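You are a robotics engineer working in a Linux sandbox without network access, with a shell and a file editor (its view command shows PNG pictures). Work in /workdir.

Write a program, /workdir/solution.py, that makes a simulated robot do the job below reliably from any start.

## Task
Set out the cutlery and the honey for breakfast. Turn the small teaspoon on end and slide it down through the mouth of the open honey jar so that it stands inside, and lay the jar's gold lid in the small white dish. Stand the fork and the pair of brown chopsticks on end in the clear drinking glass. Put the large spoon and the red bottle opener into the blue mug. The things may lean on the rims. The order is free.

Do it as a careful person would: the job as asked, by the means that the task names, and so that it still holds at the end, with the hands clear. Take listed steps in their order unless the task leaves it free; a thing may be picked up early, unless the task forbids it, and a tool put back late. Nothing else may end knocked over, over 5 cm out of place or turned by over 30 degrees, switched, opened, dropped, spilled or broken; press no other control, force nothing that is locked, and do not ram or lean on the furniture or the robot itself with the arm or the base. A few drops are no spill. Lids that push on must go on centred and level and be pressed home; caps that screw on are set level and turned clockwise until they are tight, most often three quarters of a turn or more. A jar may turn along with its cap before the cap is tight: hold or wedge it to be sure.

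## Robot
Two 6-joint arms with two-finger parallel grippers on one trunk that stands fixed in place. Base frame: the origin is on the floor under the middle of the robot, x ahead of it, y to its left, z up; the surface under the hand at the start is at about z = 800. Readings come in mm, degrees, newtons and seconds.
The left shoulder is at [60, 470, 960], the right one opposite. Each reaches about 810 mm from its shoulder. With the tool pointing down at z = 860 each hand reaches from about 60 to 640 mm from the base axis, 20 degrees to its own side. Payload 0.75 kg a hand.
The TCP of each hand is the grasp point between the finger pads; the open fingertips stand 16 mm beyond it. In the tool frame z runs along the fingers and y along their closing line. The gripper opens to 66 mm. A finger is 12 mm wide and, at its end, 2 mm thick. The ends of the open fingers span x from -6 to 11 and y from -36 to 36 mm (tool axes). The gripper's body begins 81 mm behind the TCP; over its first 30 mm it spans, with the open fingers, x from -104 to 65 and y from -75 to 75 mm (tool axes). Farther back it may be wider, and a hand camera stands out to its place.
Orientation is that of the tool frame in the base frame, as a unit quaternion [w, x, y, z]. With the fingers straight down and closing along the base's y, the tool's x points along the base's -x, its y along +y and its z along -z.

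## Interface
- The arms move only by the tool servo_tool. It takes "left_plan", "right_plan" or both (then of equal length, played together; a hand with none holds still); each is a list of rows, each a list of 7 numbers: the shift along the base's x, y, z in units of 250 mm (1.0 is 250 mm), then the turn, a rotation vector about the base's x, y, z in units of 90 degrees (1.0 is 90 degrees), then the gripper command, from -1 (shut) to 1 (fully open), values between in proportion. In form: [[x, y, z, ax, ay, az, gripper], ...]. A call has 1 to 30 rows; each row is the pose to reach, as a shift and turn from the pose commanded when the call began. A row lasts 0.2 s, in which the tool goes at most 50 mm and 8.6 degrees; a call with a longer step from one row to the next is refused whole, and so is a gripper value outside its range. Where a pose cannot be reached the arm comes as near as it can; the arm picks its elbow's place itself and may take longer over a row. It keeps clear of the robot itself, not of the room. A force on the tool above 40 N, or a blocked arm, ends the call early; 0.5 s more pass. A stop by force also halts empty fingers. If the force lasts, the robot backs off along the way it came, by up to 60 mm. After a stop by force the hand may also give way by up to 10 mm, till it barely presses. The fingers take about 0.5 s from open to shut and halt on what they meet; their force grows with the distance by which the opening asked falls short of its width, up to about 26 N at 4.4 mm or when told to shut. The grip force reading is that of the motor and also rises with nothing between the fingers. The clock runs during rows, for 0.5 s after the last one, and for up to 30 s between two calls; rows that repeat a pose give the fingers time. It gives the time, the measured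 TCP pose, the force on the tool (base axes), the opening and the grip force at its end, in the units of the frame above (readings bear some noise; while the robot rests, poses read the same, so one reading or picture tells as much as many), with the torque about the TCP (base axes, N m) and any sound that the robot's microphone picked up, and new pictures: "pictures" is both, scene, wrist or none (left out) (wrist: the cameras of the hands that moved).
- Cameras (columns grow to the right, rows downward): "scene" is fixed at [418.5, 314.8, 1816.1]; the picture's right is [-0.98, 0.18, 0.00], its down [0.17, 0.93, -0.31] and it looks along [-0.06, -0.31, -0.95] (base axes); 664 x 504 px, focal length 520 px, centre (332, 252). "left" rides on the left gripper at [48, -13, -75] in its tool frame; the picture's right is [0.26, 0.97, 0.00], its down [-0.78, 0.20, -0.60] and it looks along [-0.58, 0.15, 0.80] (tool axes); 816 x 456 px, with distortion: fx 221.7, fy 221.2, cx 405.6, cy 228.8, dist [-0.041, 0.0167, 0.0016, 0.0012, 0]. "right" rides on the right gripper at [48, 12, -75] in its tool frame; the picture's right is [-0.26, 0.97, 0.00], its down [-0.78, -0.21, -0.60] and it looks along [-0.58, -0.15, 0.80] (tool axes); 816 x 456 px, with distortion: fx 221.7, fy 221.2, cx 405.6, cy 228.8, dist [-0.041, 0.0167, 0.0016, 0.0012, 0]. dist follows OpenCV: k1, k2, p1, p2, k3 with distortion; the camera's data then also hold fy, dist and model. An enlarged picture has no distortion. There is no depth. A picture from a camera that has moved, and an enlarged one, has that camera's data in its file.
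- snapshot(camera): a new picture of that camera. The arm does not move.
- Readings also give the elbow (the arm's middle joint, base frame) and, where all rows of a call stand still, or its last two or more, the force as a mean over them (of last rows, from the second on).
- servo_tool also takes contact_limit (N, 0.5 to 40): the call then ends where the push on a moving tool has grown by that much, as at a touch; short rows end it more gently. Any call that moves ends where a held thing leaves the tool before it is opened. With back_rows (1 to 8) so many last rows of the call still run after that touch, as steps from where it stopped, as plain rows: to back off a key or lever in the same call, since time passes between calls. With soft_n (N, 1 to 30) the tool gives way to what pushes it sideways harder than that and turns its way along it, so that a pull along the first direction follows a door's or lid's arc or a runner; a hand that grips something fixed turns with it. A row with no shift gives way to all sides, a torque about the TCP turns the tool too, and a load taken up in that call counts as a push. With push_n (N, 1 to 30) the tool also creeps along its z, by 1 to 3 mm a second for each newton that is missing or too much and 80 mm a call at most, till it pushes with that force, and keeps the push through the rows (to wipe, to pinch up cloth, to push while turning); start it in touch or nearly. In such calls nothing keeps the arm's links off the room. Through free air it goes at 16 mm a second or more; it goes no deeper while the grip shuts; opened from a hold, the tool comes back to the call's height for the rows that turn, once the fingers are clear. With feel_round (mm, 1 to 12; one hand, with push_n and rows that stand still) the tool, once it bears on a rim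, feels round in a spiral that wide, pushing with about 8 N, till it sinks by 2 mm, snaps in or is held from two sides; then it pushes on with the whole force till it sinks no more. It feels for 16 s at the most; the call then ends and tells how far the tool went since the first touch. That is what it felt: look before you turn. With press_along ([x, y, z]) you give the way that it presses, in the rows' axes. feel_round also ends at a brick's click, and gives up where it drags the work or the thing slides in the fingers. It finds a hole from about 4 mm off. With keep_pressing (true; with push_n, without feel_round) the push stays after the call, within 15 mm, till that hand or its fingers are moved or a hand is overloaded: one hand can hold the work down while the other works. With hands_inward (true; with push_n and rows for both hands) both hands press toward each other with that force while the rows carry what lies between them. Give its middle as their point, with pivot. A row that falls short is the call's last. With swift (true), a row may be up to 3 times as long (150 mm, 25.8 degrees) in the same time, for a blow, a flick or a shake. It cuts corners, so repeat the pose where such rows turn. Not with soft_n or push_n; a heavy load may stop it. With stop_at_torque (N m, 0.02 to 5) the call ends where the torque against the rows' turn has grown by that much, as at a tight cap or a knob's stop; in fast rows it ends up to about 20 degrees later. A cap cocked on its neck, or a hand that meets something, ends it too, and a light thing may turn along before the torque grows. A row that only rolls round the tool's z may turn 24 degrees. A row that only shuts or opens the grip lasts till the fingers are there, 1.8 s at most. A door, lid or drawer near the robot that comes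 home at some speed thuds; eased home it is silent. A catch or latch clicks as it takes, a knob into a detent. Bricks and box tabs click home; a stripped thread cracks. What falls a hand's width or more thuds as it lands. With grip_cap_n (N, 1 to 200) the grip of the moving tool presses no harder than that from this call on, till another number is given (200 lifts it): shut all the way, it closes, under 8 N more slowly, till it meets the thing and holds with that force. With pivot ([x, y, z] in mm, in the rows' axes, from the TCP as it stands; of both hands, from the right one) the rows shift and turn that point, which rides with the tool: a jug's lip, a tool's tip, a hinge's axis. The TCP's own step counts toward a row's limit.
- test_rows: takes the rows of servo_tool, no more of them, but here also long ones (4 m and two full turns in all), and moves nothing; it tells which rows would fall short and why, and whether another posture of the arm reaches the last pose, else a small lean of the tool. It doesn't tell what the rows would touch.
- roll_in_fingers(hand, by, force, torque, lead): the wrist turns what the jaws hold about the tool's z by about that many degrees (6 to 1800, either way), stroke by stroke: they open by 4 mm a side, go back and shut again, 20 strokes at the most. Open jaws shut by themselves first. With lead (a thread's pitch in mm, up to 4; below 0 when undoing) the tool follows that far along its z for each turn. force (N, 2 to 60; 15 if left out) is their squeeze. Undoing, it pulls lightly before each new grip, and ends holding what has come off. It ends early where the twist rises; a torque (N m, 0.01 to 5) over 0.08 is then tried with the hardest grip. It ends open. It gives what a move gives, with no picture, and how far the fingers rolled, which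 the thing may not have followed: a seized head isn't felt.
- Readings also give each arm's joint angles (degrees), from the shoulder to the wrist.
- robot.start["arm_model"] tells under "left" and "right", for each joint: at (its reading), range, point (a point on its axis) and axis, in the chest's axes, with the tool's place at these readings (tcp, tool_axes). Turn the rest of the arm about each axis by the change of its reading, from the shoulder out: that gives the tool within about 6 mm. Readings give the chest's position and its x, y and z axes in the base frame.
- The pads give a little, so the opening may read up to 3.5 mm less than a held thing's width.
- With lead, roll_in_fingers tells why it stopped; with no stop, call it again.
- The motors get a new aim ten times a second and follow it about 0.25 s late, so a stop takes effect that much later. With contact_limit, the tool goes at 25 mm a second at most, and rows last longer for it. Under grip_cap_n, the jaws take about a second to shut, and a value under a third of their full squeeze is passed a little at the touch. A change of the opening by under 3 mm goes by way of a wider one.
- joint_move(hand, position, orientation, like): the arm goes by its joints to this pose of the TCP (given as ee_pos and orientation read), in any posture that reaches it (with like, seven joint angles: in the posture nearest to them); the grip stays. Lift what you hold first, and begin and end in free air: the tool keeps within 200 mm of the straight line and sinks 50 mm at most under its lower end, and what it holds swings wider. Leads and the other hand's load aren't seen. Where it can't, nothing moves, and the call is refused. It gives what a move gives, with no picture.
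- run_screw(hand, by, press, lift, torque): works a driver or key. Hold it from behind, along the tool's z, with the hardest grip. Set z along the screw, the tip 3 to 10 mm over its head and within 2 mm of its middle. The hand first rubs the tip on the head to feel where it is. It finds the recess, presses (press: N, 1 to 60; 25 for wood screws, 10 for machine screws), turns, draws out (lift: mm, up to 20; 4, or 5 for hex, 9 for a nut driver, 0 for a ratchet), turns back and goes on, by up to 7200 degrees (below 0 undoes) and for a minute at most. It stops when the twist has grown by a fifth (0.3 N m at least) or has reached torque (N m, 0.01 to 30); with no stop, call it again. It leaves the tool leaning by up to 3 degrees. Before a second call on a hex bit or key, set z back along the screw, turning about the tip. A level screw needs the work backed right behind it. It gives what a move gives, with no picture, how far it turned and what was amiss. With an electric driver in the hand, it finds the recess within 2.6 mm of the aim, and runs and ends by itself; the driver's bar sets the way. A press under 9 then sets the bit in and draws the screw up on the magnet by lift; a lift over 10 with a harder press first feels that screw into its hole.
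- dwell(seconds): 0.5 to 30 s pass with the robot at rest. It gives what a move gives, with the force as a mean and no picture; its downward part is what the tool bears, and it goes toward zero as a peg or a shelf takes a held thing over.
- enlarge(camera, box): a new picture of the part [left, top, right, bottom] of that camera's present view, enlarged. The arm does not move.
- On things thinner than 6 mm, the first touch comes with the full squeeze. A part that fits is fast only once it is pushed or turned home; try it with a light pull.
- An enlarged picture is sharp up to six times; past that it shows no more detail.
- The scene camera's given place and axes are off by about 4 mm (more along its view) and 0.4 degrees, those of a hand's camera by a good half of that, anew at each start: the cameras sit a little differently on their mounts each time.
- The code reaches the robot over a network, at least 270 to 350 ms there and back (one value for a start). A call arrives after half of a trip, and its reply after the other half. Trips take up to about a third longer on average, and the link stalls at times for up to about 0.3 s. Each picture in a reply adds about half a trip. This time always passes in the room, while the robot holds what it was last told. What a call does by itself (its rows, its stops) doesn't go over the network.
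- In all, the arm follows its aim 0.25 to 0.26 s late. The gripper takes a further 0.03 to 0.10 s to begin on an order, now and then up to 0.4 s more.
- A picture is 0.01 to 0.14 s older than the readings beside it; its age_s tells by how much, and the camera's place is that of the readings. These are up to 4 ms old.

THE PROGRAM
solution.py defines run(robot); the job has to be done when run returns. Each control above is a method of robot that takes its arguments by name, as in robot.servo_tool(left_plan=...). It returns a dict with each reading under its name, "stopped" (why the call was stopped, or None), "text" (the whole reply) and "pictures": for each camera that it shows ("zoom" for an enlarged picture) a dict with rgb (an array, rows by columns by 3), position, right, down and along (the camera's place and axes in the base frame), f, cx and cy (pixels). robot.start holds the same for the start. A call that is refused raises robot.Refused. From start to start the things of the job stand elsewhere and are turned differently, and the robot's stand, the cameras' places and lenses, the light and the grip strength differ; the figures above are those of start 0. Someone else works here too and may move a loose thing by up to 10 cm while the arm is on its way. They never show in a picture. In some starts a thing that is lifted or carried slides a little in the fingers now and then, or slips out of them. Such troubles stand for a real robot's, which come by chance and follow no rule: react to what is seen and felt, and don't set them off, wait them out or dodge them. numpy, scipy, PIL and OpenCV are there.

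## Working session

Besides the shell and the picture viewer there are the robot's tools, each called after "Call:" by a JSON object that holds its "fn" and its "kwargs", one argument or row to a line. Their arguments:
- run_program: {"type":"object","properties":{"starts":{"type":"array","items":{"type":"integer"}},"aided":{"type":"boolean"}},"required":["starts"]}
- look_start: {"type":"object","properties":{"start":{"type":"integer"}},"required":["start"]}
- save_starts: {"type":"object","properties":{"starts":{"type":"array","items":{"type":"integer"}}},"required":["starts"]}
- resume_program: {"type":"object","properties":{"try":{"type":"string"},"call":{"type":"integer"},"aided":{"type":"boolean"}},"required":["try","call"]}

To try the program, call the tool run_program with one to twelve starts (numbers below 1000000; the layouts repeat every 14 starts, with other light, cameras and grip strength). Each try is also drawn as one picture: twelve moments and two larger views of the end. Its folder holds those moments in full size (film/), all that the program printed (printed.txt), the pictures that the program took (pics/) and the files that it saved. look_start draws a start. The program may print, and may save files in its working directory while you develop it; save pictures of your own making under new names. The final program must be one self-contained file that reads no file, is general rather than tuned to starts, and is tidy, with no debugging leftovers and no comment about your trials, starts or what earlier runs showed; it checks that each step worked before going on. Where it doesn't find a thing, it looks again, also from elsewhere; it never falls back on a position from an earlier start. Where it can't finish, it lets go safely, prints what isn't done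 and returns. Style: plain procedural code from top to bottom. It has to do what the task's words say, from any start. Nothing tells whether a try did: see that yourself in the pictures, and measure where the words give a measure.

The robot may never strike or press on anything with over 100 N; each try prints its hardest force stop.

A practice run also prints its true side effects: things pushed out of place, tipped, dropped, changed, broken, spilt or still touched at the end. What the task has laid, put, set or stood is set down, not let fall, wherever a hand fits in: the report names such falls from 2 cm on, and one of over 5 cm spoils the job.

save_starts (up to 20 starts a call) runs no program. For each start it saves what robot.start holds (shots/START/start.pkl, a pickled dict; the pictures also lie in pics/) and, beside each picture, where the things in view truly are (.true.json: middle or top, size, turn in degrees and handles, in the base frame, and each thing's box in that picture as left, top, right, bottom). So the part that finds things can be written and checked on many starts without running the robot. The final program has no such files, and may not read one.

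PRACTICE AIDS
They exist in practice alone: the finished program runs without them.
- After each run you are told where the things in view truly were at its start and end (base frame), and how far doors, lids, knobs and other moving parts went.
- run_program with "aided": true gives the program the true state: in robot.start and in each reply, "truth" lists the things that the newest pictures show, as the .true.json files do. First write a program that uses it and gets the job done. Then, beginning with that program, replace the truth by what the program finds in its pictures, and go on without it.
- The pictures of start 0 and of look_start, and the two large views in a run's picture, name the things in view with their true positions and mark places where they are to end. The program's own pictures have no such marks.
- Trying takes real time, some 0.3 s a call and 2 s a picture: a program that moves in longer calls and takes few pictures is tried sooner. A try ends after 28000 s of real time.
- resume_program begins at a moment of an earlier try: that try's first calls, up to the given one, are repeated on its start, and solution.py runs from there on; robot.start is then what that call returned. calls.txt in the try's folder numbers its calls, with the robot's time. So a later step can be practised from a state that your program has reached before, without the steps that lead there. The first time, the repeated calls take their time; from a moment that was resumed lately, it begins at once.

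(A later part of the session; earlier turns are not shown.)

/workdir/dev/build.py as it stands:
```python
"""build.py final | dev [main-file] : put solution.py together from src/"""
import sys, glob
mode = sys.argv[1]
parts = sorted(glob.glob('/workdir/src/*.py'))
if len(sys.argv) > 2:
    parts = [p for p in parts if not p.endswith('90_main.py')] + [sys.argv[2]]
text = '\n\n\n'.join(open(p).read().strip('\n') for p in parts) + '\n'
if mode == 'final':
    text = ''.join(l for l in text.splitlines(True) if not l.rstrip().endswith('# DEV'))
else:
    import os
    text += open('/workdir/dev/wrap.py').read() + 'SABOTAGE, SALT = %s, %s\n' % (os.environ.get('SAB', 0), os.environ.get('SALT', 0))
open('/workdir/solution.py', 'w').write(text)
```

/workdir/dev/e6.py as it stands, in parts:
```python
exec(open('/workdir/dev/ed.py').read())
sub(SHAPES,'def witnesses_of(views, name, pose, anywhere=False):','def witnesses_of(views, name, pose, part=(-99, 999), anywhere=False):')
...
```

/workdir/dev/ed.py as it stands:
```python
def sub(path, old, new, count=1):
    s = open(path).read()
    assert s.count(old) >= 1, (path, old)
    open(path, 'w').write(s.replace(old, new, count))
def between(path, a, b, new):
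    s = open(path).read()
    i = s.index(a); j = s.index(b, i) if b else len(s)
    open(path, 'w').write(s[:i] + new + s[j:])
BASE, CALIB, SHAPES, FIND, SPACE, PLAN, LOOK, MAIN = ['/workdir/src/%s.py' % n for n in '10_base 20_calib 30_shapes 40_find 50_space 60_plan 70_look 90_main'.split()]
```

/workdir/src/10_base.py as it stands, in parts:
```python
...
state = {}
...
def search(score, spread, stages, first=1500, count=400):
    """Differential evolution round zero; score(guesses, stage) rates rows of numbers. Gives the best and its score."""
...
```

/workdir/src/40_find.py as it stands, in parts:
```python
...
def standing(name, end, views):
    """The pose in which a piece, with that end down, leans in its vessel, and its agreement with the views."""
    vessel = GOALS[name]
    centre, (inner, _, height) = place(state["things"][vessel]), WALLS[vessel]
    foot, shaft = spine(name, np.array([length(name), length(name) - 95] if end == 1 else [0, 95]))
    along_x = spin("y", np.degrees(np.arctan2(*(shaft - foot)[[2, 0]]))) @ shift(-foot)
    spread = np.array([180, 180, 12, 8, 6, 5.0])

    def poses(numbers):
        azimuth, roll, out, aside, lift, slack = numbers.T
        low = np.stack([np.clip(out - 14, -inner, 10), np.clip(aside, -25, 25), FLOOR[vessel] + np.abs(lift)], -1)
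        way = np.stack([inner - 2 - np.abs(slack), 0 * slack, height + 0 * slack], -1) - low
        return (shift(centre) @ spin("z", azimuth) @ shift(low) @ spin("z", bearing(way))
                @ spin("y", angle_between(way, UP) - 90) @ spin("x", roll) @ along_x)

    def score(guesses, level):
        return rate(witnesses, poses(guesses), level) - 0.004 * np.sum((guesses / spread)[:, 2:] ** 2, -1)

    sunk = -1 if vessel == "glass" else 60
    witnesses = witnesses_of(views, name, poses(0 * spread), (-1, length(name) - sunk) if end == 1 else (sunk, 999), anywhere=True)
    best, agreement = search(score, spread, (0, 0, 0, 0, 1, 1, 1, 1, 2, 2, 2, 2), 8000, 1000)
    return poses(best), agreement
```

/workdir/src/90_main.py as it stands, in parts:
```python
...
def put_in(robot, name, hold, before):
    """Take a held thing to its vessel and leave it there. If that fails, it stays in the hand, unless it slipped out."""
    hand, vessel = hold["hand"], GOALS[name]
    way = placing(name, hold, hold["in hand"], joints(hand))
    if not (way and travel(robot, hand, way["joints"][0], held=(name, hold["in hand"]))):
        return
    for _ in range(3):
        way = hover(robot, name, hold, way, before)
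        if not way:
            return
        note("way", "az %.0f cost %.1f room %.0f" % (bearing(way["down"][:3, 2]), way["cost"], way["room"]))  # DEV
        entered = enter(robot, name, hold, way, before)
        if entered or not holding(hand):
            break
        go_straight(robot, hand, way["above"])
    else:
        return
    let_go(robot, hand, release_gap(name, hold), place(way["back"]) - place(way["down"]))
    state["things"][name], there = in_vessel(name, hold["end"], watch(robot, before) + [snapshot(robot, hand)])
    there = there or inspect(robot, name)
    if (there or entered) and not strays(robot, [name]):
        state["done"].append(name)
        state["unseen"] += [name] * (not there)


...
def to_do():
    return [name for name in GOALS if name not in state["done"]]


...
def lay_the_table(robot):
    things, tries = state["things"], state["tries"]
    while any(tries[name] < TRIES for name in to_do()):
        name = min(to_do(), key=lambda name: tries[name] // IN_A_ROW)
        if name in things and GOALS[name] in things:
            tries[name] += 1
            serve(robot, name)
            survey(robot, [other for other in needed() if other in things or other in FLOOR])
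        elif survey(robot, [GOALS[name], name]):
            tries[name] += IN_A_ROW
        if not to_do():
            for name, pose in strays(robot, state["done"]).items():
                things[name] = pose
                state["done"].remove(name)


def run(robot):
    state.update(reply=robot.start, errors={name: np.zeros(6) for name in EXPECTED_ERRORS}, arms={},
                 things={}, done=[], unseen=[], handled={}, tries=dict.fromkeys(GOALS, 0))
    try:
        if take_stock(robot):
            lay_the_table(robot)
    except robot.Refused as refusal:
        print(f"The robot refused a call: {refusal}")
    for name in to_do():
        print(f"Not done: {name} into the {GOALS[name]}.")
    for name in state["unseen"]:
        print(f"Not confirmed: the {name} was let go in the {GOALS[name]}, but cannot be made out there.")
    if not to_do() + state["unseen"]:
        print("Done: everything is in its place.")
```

```bash
cd /workdir && python3 - <<'EOF'
exec(open('/workdir/dev/ed.py').read())
sub(FIND,'spread = np.array([180, 180, 12, 8, 6, 5.0])','spread = np.array([180, 180, 12, 10, 6, 12.0])')
sub(FIND,'search(score, spread, (0, 0, 0, 0, 1, 1, 1, 1, 2, 2, 2, 2), 8000, 1000)','search(score, spread, np.repeat([0, 1, 2], [4, 4, 8]), 20000, 2000)')
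sub(MAIN,'''        state["unseen"] += [name] * (not there)
''','''        if not there:
            state["unseen"].add(name)
''')
sub(MAIN,'''                state["done"].remove(name)
''','''                state["done"].remove(name)
                state["unseen"].discard(name)
''')
sub(MAIN,'unseen=[]','unseen=set()')
sub(MAIN,'if not to_do() + state["unseen"]:','if not to_do() and not state["unseen"]:')
EOF
cat src/50_space.py src/60_plan.py; python3 dev/build.py dev; cp -r src old/src_017
```

```text
# ---------------------------------------------------------------- free space

JOINT_RANGE = np.array([[-120, -98, 28, -169, 24, -169], [120, 64, 165, 169, 116, 169]], float)
WALLS = {"jar": (23, 35, 96), "glass": (34, 39.5, 92), "mug": (35, 39.5, 95), "dish": (39, 42.5, 30), "lid": (-99, 30, 14)}
CLUTTER_HEIGHT = 50.0
PINCH = np.array([2.0, 0.0, 12.0])
FINGERTIPS = np.array([(x, y, 16.0) for x in (-4, 8) for y in (-1, 1)])

# Balls (x, y, z, radius) in the tool's frame. A finger's y counts from its pad.
FINGER = np.array([(2, 2, 12, 5), (2, 4, 1, 8), (-5, 8, -15, 10), (6, 8, -15, 10), (-11, 11, -32, 13), (10, 11, -32, 13),
                   (-17, 13, -50, 15), (14, 13, -50, 15), (-11, 13, -68, 16), (10, 13, -68, 16)], float)
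PALM = np.array([(0, y, -88, 17) for y in range(-64, 65, 16)]
                + [(-12, 0, -115, 35), (-12, 0, -150, 35), (-92, -8, -116, 27), (-92, 8, -116, 27), (-62, 0, -118, 27),
                   (53, -14, -84, 18), (53, 14, -84, 18), (35, 0, -100, 20), (0, 0, -168, 46), (0, 0, -200, 48)], float)


def balls_at(pose, balls):
    centres = carried(pose, balls[:, :3])
    return np.concatenate([centres, np.broadcast_to(balls[:, 3:], centres.shape[:-1] + (1,))], -1)


def thing_balls(name):
    """Balls that fill a piece of cutlery, the lid or the mug's handle, in the thing's frame."""
    if name == "lid":
        return np.array([np.r_[22 * heading(a)[:2], 7, 7.5] for a in range(0, 360, 30)])
    if name == "mug":
        return np.array([(x, 0, z, 12) for x in (50, 66) for z in (28, 44, 60, 76)], float)
    x = np.linspace(4, length(name) - 4, 16)
    width, _, below, above = sections(name, x)
    radius = np.maximum(np.minimum(width, 6), np.maximum(width / 2.5, (below + above) / 2))
    rows = [np.c_[spine(name, x) + side * (width - radius)[:, None] * [0, 1, 0], radius][width > radius + 1] for side in (1, -1)]
    return np.vstack([np.c_[spine(name, x), radius]] + rows)


def arm_balls(hand, q, gap):
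    """Balls that fill the fingers, the rest of the hand and the forearm, in that order."""
    elbow, wrist, tool = links(hand, q)
    finger = FINGER + [0, gap / 2, 0, 0]
    forearm = np.stack([wrist + t * (elbow - wrist) for t in (0.2, 0.4, 0.6, 0.8, 1)], -2)
    return np.concatenate([balls_at(tool, np.vstack([finger, finger * [1, -1, 1, 1], PALM])),
                           np.concatenate([forearm, 0 * forearm[..., :1] + 42], -1)], -2)


def distances(balls, obstacles):
    """Each ball's distance from the nearest of the obstacles, which are balls too; far ones come out as 99."""
    room = np.full(balls.shape[:-1], 99.0)
    reach = balls[..., 3:] + obstacles[:, 3].max() + 40
    near = np.all((balls[..., :3] > obstacles[:, :3].min(0) - reach) & (balls[..., :3] < obstacles[:, :3].max(0) + reach), -1)
    if near.any():
        room[near] = (cdist(balls[near][:, :3], obstacles[:, :3]) - obstacles[:, 3]).min(1) - balls[near][:, 3]
    return room


def from_things(balls, without=()):
    """The least distance between these balls and the things on the counter."""
    room = np.full(balls.shape[:-1], 99.0)
    low = balls[..., 2] - balls[..., 3] < TABLE + 280
    part, least = balls[low], room[low]
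    for name, pose in state["things"].items():
        if name in without:
            continue
        if name in WALLS:
            inner, outer, height = WALLS[name]
            radius = np.hypot(*(part[:, :2] - place(pose)[:2]).T)
            out, up = np.maximum(inner - radius, radius - outer), part[:, 2] - place(pose)[2] - height
            wall = np.hypot(np.maximum(out, 0), np.maximum(up, 0)) + np.minimum(np.maximum(out, up), 0)
            least = np.minimum(least, wall - part[:, 3])
        if name in CUTLERY or name == "mug":
            least = np.minimum(least, distances(part, balls_at(pose, thing_balls(name))))
    room[low] = least
    return room.min(-1)


def inland(points):
    """How far points lie within the stretch of the counter on which the things were first seen."""
    low, high = state["stretch"]
    return np.minimum(points[..., :2] - low, high - points[..., :2]).min(-1)


def from_vessels(points):
    """How far points are, seen from above, from the middle of the nearest vessel."""
    vessels = np.array([place(state["things"][name])[:2] for name in FLOOR if name in state["things"]])
    return norm(points[..., None, :2] - vessels, axis=-1).min(-1)


def clearance(hand, q, gap, without=()):
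    """Room round the arm at each row of joint angles; the fingers' distance from the counter is not counted."""
    balls = arm_balls(hand, q, gap)
    x, y, z, r = np.moveaxis(balls, -1, 0)
    row = min([place(state["things"][name])[0] for name in FLOOR if name in state["things"]], default=0)
    floor = np.where(x + r > row, TABLE + CLUTTER_HEIGHT, TABLE + 10)
    room = np.minimum(np.minimum(770 - x, 620 - np.abs(y)), np.where(np.arange(len(r.T)) < 2 * len(FINGER), 999, z - floor)) - r
    other = OTHER[hand]
    stands = np.array([np.r_[SHOULDER[h] - drop * UP, 85] for h in HANDS for drop in (20, 110)])
    arm = arm_balls(other, joints(other), FULL_OPENING) + [0, 0, 0, 12]
    robot = np.minimum(distances(balls, arm).min(-1), distances(balls[..., :-5, :], stands).min(-1))
    return np.minimum(np.minimum(room.min(-1), robot), from_things(balls, without))


def joint_room(hand, q):
    """Degrees to the nearest end of the range that the program uses."""
    q = q - state["errors"][hand]
    return np.minimum(q - JOINT_RANGE[0], JOINT_RANGE[1] - q).min(-1)


def shortfall(value, wanted):
    """Zero where the value is at least what is wanted, one where it is zero, and growing as a square."""
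    return np.maximum(1 - value / wanted, 0) ** 2


def route(hand, goal, gap, held=None):
    """A short, smooth and free path of joint angles to the goal, or None. held is (name, pose in the hand)."""
    start = joints(hand)
    without = held[:1] if held else ()
    other = arm_balls(OTHER[hand], joints(OTHER[hand]), FULL_OPENING)

    def paths(bends, count):
        t = np.linspace(0, 1, count)[:, None]
        return start + t * (goal - start) + np.sin(np.pi * t * [1, 2, 3]) @ bends.reshape(-1, 3, 6)

    def room_along(q):
        tool = forward(hand, q)
        room = np.minimum(clearance(hand, q, gap, without), place(tool)[..., 2] - TABLE - 18)
        if not held:
            return room, place(tool)
        balls = balls_at(tool @ held[1], thing_balls(held[0]))
        free = np.minimum((balls[..., 2] - balls[..., 3] - TABLE).min(-1), distances(balls, other).min(-1))
        return np.minimum(room, np.minimum(free, from_things(balls, without))), balls[..., :3].mean(-2)

    def score(bends, _):
        q = paths(bends, 22)
        room, track = room_along(q)
        steps = np.diff(track, axis=1)
        cost = (np.sum(np.diff(q, axis=1) ** 2, (1, 2)) / 1000 + np.sum(steps ** 2, (1, 2)) / (1000 if held else 8000)
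                + np.sum(shortfall(room, 35) + 10 * shortfall(room, 14) + 3 * shortfall(joint_room(hand, q), 3), 1))
        if held:
            # A load keeps low and over the free part of the counter for as long as it can.
            height, margin = track[..., 2] - TABLE, np.minimum(inland(track), inland(place(forward(hand, q))))
            cost += np.mean(height / 20 + 25 * shortfall(from_vessels(track), 160) + 60 * shortfall(margin, np.minimum(height, 130)), 1)
        return -cost

    for size in (0, 1, 2):
        spread = size * np.outer([1, 0.5, 0.3], [8, 10, 12, 15, 15, 15]).ravel()
        bends = search(score, spread, range(6 + 4 * size), 200 * size, 80 * size)[0] if size else spread
        q = paths(bends, 120)[0]
        room = room_along(q)[0]
        wanted = min(room[0] - 2, room[-1] - 2, 8 if size else 35)
        if room.min() >= wanted and joint_room(hand, q).min() >= min(joint_room(hand, start), 0) - 2 and (size or not held):
            return q
    return None


def line(hand, a, b):
    """Joint angles along the straight way from pose a to pose b."""
    t = np.linspace(0, 1, 12)[:, None]
    return inverse(hand, shift(place(a) + t * (place(b) - place(a))) @ turn(t * turn_between(a, b)) @ shift(-place(a)) @ a)


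# ---------------------------------------------------------------- moving

def droop(hand, q):
    """By how much each joint rests off its command through weight, and by how much more or less through friction."""
    def energy(q):
        elbow, wrist, tool = links(hand, q)
        return 9.81e-3 * (0.9 * carried(tool, [[-20, 0, -110]])[..., 0, 2] + 0.48 * wrist[..., 2] + 0.89 * elbow[..., 2])

    torque = (energy(q[..., None, :]) - energy(q[..., None, :] + 0.01 * np.eye(6))) / np.radians(0.01)
    return ([0, 0.29, 0.35, 0, 0, 0] + torque * [0, 0.135, 0, 0.7, 0.22, 0],
            0.85 * ([0.2, 0.54, 0.5, 0.18, 0.4, 0.3] + np.abs(torque) * [0, 0.075, 0, 0, 0, 0]))


def at_rest(hand):
    """The command under which an arm stays where it is and presses on nothing."""
    q = joints(hand)
    return q - state["errors"][hand] - droop(hand, q)[0]


def command(robot, hand, commands, pace, rest):
    """Send a hand along a path of commanded joint angles, in rows of even length; False if the move was stopped."""
    arm, tools = state["arms"][hand], forward(hand, commands)
    rows_needed = np.r_[0, np.cumsum(np.maximum(norm(np.diff(place(tools), axis=0), axis=1) / 30,
                                                norm(turn_between(tools[:-1], tools[1:]), axis=1) / 6))] / pace
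    marks = np.linspace(0, rows_needed[-1], int(rows_needed[-1]) + 2)[1:]
    stops = np.array([np.interp(marks, rows_needed, column) for column in commands.T]).T
    stops = np.vstack([stops] + [stops[-1]] * rest)
    for part in np.array_split(stops, -(-len(stops) // 30)):
        base, tools = forward(hand, arm["aim"]), forward(hand, part)
        rows = np.c_[(place(tools) - place(base)) / 250, turn_between(base, tools) / 90,
                     np.full(len(part), 2 * arm["gap"] / FULL_OPENING - 1)]
        state["reply"] = robot.servo_tool(**{hand + "_plan": rows.tolist()})
        arm["aim"] = part[-1]
        if state["reply"]["stopped"]:
            arm.update(aim=at_rest(hand), slack=np.zeros(6))
            return False
    return True


def follow(robot, hand, path, gap=None, pace=1.0, rest=2):
    """Take the hand along a path of true joint angles, with the fingers at gap; False if the move was stopped."""
    arm = state["arms"][hand]
    q = np.vstack([joints(hand), path])
    q = np.array([np.interp(np.linspace(0, len(q) - 1, 600), np.arange(len(q)), column) for column in q.T]).T
    sag, friction = droop(hand, q)
    slack = [arm["slack"]]
    for step in np.diff(q, axis=0):
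        slack.append(np.clip(slack[-1] + step / 0.06, -1, 1))
    ahead = q + friction * slack - sag
    arm.update(gap=arm["gap"] if gap is None else gap, slack=slack[-1])
    return command(robot, hand, arm["aim"] + ahead - ahead[0], pace, rest)


def ease(robot, hand):
    """Stop pressing on what the hand has met."""
    state["arms"][hand]["slack"] = np.zeros(6)
    command(robot, hand, np.array([state["arms"][hand]["aim"], at_rest(hand)]), 1.0, 1)


def reach(robot, hand, tool, gap=None, pace=0.6, within=3.0):
    """Go straight to a pose of the tool and correct till it is reached; False if the move was stopped."""
    for attempt in range(4):
        now = hand_pose(hand)
        if attempt and norm(place(tool) - place(now)) < within and norm(turn_between(now, tool)) < within * 0.6:
            break
        if not follow(robot, hand, line(hand, now, tool)[1:], gap, pace):
            return False
    return True


def travel(robot, hand, goal, gap=None, held=None):
    """Go to these joint angles round all that is in the way; False if there is no way or the move was stopped."""
    path = route(hand, goal, max(opening(hand), gap or 0), held)
    return path is not None and follow(robot, hand, path[1:], gap, 0.8 if held else 1.2)


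def set_fingers(robot, hand, gap):
    """Open or shut the fingers; a stop halts them, so they are then told once more."""
    return any(follow(robot, hand, joints(hand), gap, rest=4) for _ in range(2))


def parking(hand):
    return tool_pose([270, -SIDE[hand] * 480, 1060], SIDE[hand] * 30, 10)


def park(robot, hand):
    """Take an empty hand out of the scene camera's way."""
    goal = inverse(hand, parking(hand))
    return any(np.abs(goal - joints(hand)).max() < 4 or travel(robot, hand, goal) for _ in range(2))


def park_both(robot):
    for hand in sorted(HANDS, key=lambda hand: place(hand_pose(hand))[2]):
        park(robot, hand)
# ---------------------------------------------------------------- planning

# Where a piece may be held: which end goes down (1 the head, -1 the handle), the grip's distance from the
# handle's end, and a cost. HANDHOLDS are such distances for only moving it on the counter.
HOLDS = {"teaspoon": [(1, 27, 0), (1, 36, 0.3), (1, 18, 0.8)],
         "bottle opener": [(1, 30, 0), (1, 20, 0.3)],
         "large spoon": [(1, 72, 0), (1, 54, 0), (1, 36, 0.8), (-1, 112, 0.5)],
         "fork": [(1, 84, 0), (1, 66, 0), (1, 48, 0.8)],
         "chopsticks": [(1, 112, 0), (1, 92, 0.2), (-1, 112, 0.2), (-1, 128, 0.5)]}
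HANDHOLDS = {"teaspoon": (12, 27, 42, 57, 70, 118), "bottle opener": (15, 30, 45, 60, 75, 124),
             "large spoon": (15, 35, 55, 75, 95, 160), "fork": (15, 35, 55, 70, 85, 150),
             "chopsticks": (12, 50, 92, 112, 140, 170, 200)}
LOOK_HEIGHT, LIFT, RIM_GAP, DROP, BACK_OFF = 90.0, 35.0, 26.0, 4.0, 70.0
IMPOSSIBLE = 1000.0


def barred(allowed):
    return np.where(allowed, 0, IMPOSSIBLE)


def outstretched(q):
    """Grows as the elbow straightens; there the joints' friction reads as a force that stops the arm."""
    return shortfall(q[..., 2] - 20, 35)


def breadth(name, x):
    return 2 * ROUND["lid"][1][0] if name == "lid" else 2 * float(sections(name, x)[0])


def grip_point(name, pose, x):
    return carried(pose, [spine(name, x) if name in CUTLERY else 7 * UP])[0]


def tip_height(name, pose, x):
    """How far over the counter the lower fingertip grips; it has to touch the counter only for a part that lies low."""
    height = grip_point(name, pose, x)[2] - TABLE
    return max(height - 1, 5) if name == "lid" else max(height - 11, 2) if height >= 8 else 0


def slope(name, pose, azimuth):
    """By how many degrees a thing at this pose rises toward the azimuth."""
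    if name in CUTLERY:
        return np.degrees(np.arctan2(pose[2, 0], pose[:3, 0] @ heading(azimuth)) + np.pi / 2) % 180 - 90
    return -np.degrees(np.arctan(pose[:3, 2] @ heading(azimuth) / pose[2, 2]))


def grasp_pose(name, pose, hold):
    """The tool's pose for a hold on a thing that lies at this pose."""
    azimuth = hold["azimuth"] if name == "lid" else bearing(hold["end"] * pose[:3, 0])
    tool = spin("z", azimuth) @ spin("x", hold["bank"]) @ tool_pose(np.zeros(3), 0, hold["tilt"] + slope(name, pose, azimuth), hold["roll"])
    tool = shift(grip_point(name, pose, hold["x"])) @ tool @ shift(-PINCH)
    return raised(grounded(tool, FINGERTIPS * [1, hold["gap"] / 2, 1]), tip_height(name, pose, hold["x"]))


def holds_on(name, pose, anywhere):
    """The ways to hold a thing, each with a cost. With anywhere, they are only meant for moving it on the counter."""
    if name == "lid":
        return [dict(azimuth=azimuth, tilt=tilt, roll=roll, bank=0, gap=FULL_OPENING, end=0, x=0,
                     cost=abs(tilt) / 20 + (slope(name, pose, azimuth + 90) / 6) ** 2)
                for azimuth in range(0, 360, 20) for tilt, roll in ((0, 0), (14, 0), (14, 180), (26, 0), (26, 180))]
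    places, tilts = HOLDS[name], (-22, -12, -3, 6, 14, 22, 30)
    if anywhere:
        places = [(1, x, (4 * (x / length(name) - 0.45)) ** 2) for x in HANDHOLDS[name]]
        tilts = range(-42, 43, 12)
    holds = []
    for end, x, cost in places:
        height = grip_point(name, pose, x)[2] - TABLE
        # Banking lifts one fingertip, which would then miss a thin part that lies low.
        widest = 19 if height >= 10 else 10 if height >= 8 or name == "chopsticks" else 0
        holds += [dict(end=end, x=x, tilt=tilt, roll=roll, bank=bank, gap=round(breadth(name, x) + (22 if bank == 0 else 16)),
                       cost=cost + ((tilt - 14 * (not anywhere)) / 22) ** 2 + (bank / min(9, 1.1 * height + 0.1)) ** 2 + 3 * shortfall(height, 3))
                  for tilt in tilts for roll in (0, 180) for bank in (0, -10, 10, -19, 19) if abs(bank) <= widest and height > 1]
    return holds


def grasps(name, pose, anywhere=False):
    """The holds that a hand can take on a thing at this pose, each with its cost; the best comes first."""
    holds = holds_on(name, pose, anywhere)
    tools = np.array([grasp_pose(name, pose, hold) for hold in holds])
    # After repeated failures, other holds get their turn.
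    found, variety = [], 2 * (state["tries"][name] > 2)
    for hand in HANDS if holds else ():
        q = inverse(hand, raised(tools[:, None], np.array([0, LIFT, LOOK_HEIGHT])))
        spare = np.where(np.ptp(q, axis=1).max(-1) < 60, joint_room(hand, q).min(-1), -1)
        for gap in {hold["gap"] for hold in holds}:
            ok = np.flatnonzero((spare > 0) & [hold["gap"] == gap for hold in holds])
            for k, room in zip(ok, clearance(hand, q[ok], gap, [name]).min(-1)):
                if room > (2 if anywhere else 5):
                    cost = holds[k]["cost"] + 6 * shortfall(room, 16) + 2 * shortfall(spare[k], 10) + variety * random.random()
                    found.append(dict(holds[k], hand=hand, tool=tools[k], lifted=q[k, 1], cost=cost))
    return sorted(found, key=lambda hold: hold["cost"])


def ends(name, end):
    """The middle of the part that goes down first, and the direction toward it, in a piece's frame."""
    low, high = (spine(name, x) for x in (length(name) - 22, 10)[::end])
    return low, unit(low - high)


def settings(name, hold, in_hand):
    """Poses of the tool that would leave a held thing in its vessel, with their costs."""
    vessel = GOALS[name]
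    bottom = place(state["things"][vessel]) + (FLOOR[vessel] + DROP) * UP
    if name == "lid":
        # Any deeper, and the opened fingers would wedge in the dish.
        return shift(bottom + 7 * UP) @ spin("z", np.arange(0, 360, 15)) @ inv(in_hand), np.zeros(24)
    mates = [state["things"][other] for other in state["done"] if GOALS[other] == vessel]
    spots = [(0, 0)] + ([(r, a) for r in (11, 20) for a in range(0, 360, 45)] if mates else [(8, 180)] * (vessel != "jar"))
    o = options(azimuth=np.arange(-150, 151, 12.5), lean=(0, 7) if vessel == "jar" else (0, 11, 19), spot=np.arange(len(spots)))
    low, down = ends(name, hold["end"])
    tools = tool_pose(np.zeros(3), o["azimuth"], 90 - hold["tilt"] - o["lean"], 180 - hold["roll"])
    now = axes(tools @ in_hand) @ down
    wanted = -unit(UP + np.tan(np.radians(o["lean"]))[:, None] * heading(o["azimuth"]))
    tools = turn(unit(np.cross(now, wanted)) * angle_between(now, wanted)[:, None]) @ tools
    radius, angle = np.array(spots)[o["spot"]].T
    target = bottom + radius[:, None] * heading(o["azimuth"] + angle)
    balls = balls_at(tools @ in_hand, thing_balls(name))
    offset = np.c_[carried(tools @ in_hand, [low])[:, 0, :2], (balls[..., 2] - balls[..., 3]).min(-1)]
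    # A piece that fell across another one would have its foot levered up, so both lean the same way.
    leaning = sum(np.sign(pose[2, 0]) * pose[:3, 0] * [1, 1, 0] for pose in mates) + np.zeros(3)
    across = 5 * (norm(leaning) - heading(o["azimuth"]) @ leaning)
    return shift(target - offset) @ tools, across + ((o["lean"] - o["lean"].max()) / (12 if hold["end"] == 1 else 9)) ** 2


def release_gap(name, hold):
    """An opening that lets a thing go and cannot catch the part of it that stands above the fingers."""
    if name == "lid":
        return breadth(name, 0) + 4
    upper = np.linspace(hold["x"], 0 if hold["end"] == 1 else length(name))
    return max(breadth(name, hold["x"]) + 24, 2 * sections(name, upper)[0].max() + 12)


def placing(name, hold, in_hand, start, near=0.0, limit=IMPOSSIBLE):
    """The best way to put a held thing into its vessel, coming from the joint angles start, or None.

    It tells the tool's poses above the rim, at the release and drawn back. near favours ways close to start.
    """
    hand, vessel = hold["hand"], GOALS[name]
    down, cost = settings(name, hold, in_hand)
    rise = WALLS[vessel][2] - FLOOR[vessel] - DROP + RIM_GAP
    away = 0 * place(down) + 50 * UP if name == "lid" else 10 * UP - BACK_OFF * unit(down[:, :3, 2] * [1, 1, 0])
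    steps = np.stack([0 * away + t * rise * UP for t in (1, 0.75, 0.5, 0.25, 0)] + [away / 2, away], 1)
    tools = shift(steps) @ down[:, None]
    q = inverse(hand, tools)
    spare, change = joint_room(hand, q).min(-1), norm(q[:, 0] - start, axis=-1)
    cost = (cost + 2 * shortfall(spare, 10) + 10 * outstretched(q[:, :5]).max(-1) + (change / 170) ** 2 + near * change
            + barred((spare > 0) & (np.abs(np.diff(q, axis=1)).max((1, 2)) < 25)))
    best = None
    for part in np.array_split(np.argsort(cost), len(cost) // 80 + 1):
        if cost[part[0]] >= limit:
            break
        inside = from_things(balls_at(tools[part, :5] @ in_hand, thing_balls(name)), [name]).min(-1)
        cost[part] += 5 * shortfall(inside, 12) + barred(inside > -3)
        part = part[cost[part] < limit]
        room = clearance(hand, q[part], release_gap(name, hold), [name, vessel] if name == "lid" else [name]).min(-1)
        cost[part] += 5 * shortfall(room, 22) + barred(room > 3)
        if cost[part].min(initial=limit) < limit:
            k = part[cost[part].argmin()]
            best, limit = {"above": tools[k, 0], "down": tools[k, 4], "back": tools[k, 6], "joints": q[k], "cost": cost[k]}, cost[k]
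            best["room"] = room[cost[part].argmin()]  # DEV
    return best


def best_plan(name, pose, count=40):
    """The cheapest pair of a hold and a placing for a thing that lies at this pose, or None."""
    best, limit = None, IMPOSSIBLE
    for hold in grasps(name, pose)[:count]:
        if hold["cost"] > limit - 1:
            break
        way = placing(name, hold, inv(hold["tool"]) @ pose, hold["lifted"], limit=limit - hold["cost"])
        if way:
            limit = hold["cost"] + way["cost"]
            best = {"hold": hold, "way": way, "cost": limit}
    return best


def better_place(name, hold):
    """A free place on the counter where a thing can be laid with this hold, and from which it can be served; or None."""
    o = options(x=np.arange(290, 500, 30), y=np.arange(-330, 400, 40), yaw=np.arange(0, 360, 30))
    plain, moves = lying(name, state["things"][name][2, 2] < 0), shift(np.c_[o["x"], o["y"], 0 * o["x"]]) @ spin("z", o["yaw"])
    poses = moves @ plain
    balls = balls_at(poses, thing_balls(name))
    free = (from_things(balls, [name]) > 25) & (inland(balls[..., :3]).min(-1) > 0)
    q = inverse(hold["hand"], raised((moves @ grasp_pose(name, plain, hold))[:, None], np.array([0, LOOK_HEIGHT])))
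    ok = np.flatnonzero(free & (joint_room(hold["hand"], q).min(-1) > 3))
    ok = ok[clearance(hold["hand"], q[ok], hold["gap"], [name]).min(-1) > 8]
    found = []
    for k in random.permutation(ok)[:40]:
        plan = best_plan(name, poses[k], 6)
        if plan:
            found.append((plan["cost"] + (norm(q[k, 1] - hold["lifted"]) / 100) ** 2, k))
        if len(found) == 8:
            break
    return poses[min(found)[1]] if found else None


def relocation(name):
    """A hold with which a thing can be moved to a better place, and that place; or two Nones."""
    holds = grasps(name, state["things"][name], anywhere=True)
    for hold in holds[:2] + holds[2::len(holds) // 4 + 1]:
        pose = better_place(name, hold)
        if pose is not None:
            return hold, pose
    return None, None


def viewpoint(hand, targets, tilts=(45, 58, 70), worker=None, across=np.zeros(3)):
    """Joint angles from which a hand's camera sees the targets, best along the direction across, or None.

    worker holds the balls of the other arm in the postures that it is going to take.
    """
    worker = arm_balls(OTHER[hand], joints(OTHER[hand]), FULL_OPENING) if worker is None else worker
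    o = options(azimuth=np.arange(-170, 171, 10), tilt=tilts, distance=(240, 300, 370, 450), roll=(0, 180))
    sight = tool_pose(np.zeros(3), o["azimuth"], o["tilt"], o["roll"])
    eyes = targets.mean(0) - o["distance"][:, None] * sight[:, :3, 2]
    q = inverse(hand, shift(eyes) @ sight @ spin("y", 20) @ shift([-48, 0, 75]))
    ok = joint_room(hand, q) > 2
    q, eyes, sight, distance = q[ok], eyes[ok], sight[ok, :3, 2], o["distance"][ok]
    if not len(q):
        return None
    room = np.minimum(clearance(hand, q, FULL_OPENING), distances(arm_balls(hand, q, FULL_OPENING), worker).min(-1) - 20)
    rays = targets[:, None] + np.linspace(45, 240, 10)[:, None] * unit(eyes[:, None] - targets)[:, :, None]
    rays = np.concatenate([rays, 0 * rays[..., :1]], -1)
    free = np.minimum(distances(rays, worker).min(-1), from_things(rays))
    cost = (4 * shortfall(room, 40) + 4 * shortfall(free, 12).clip(0, 1).mean(-1) + distance / 300 + 2 * (1 - np.abs(sight @ across))
            + norm(q - joints(hand), axis=-1) / 200 + 4 * outstretched(q) + barred(room > 15))
    return q[cost.argmin()] if cost.min() < IMPOSSIBLE else None
```

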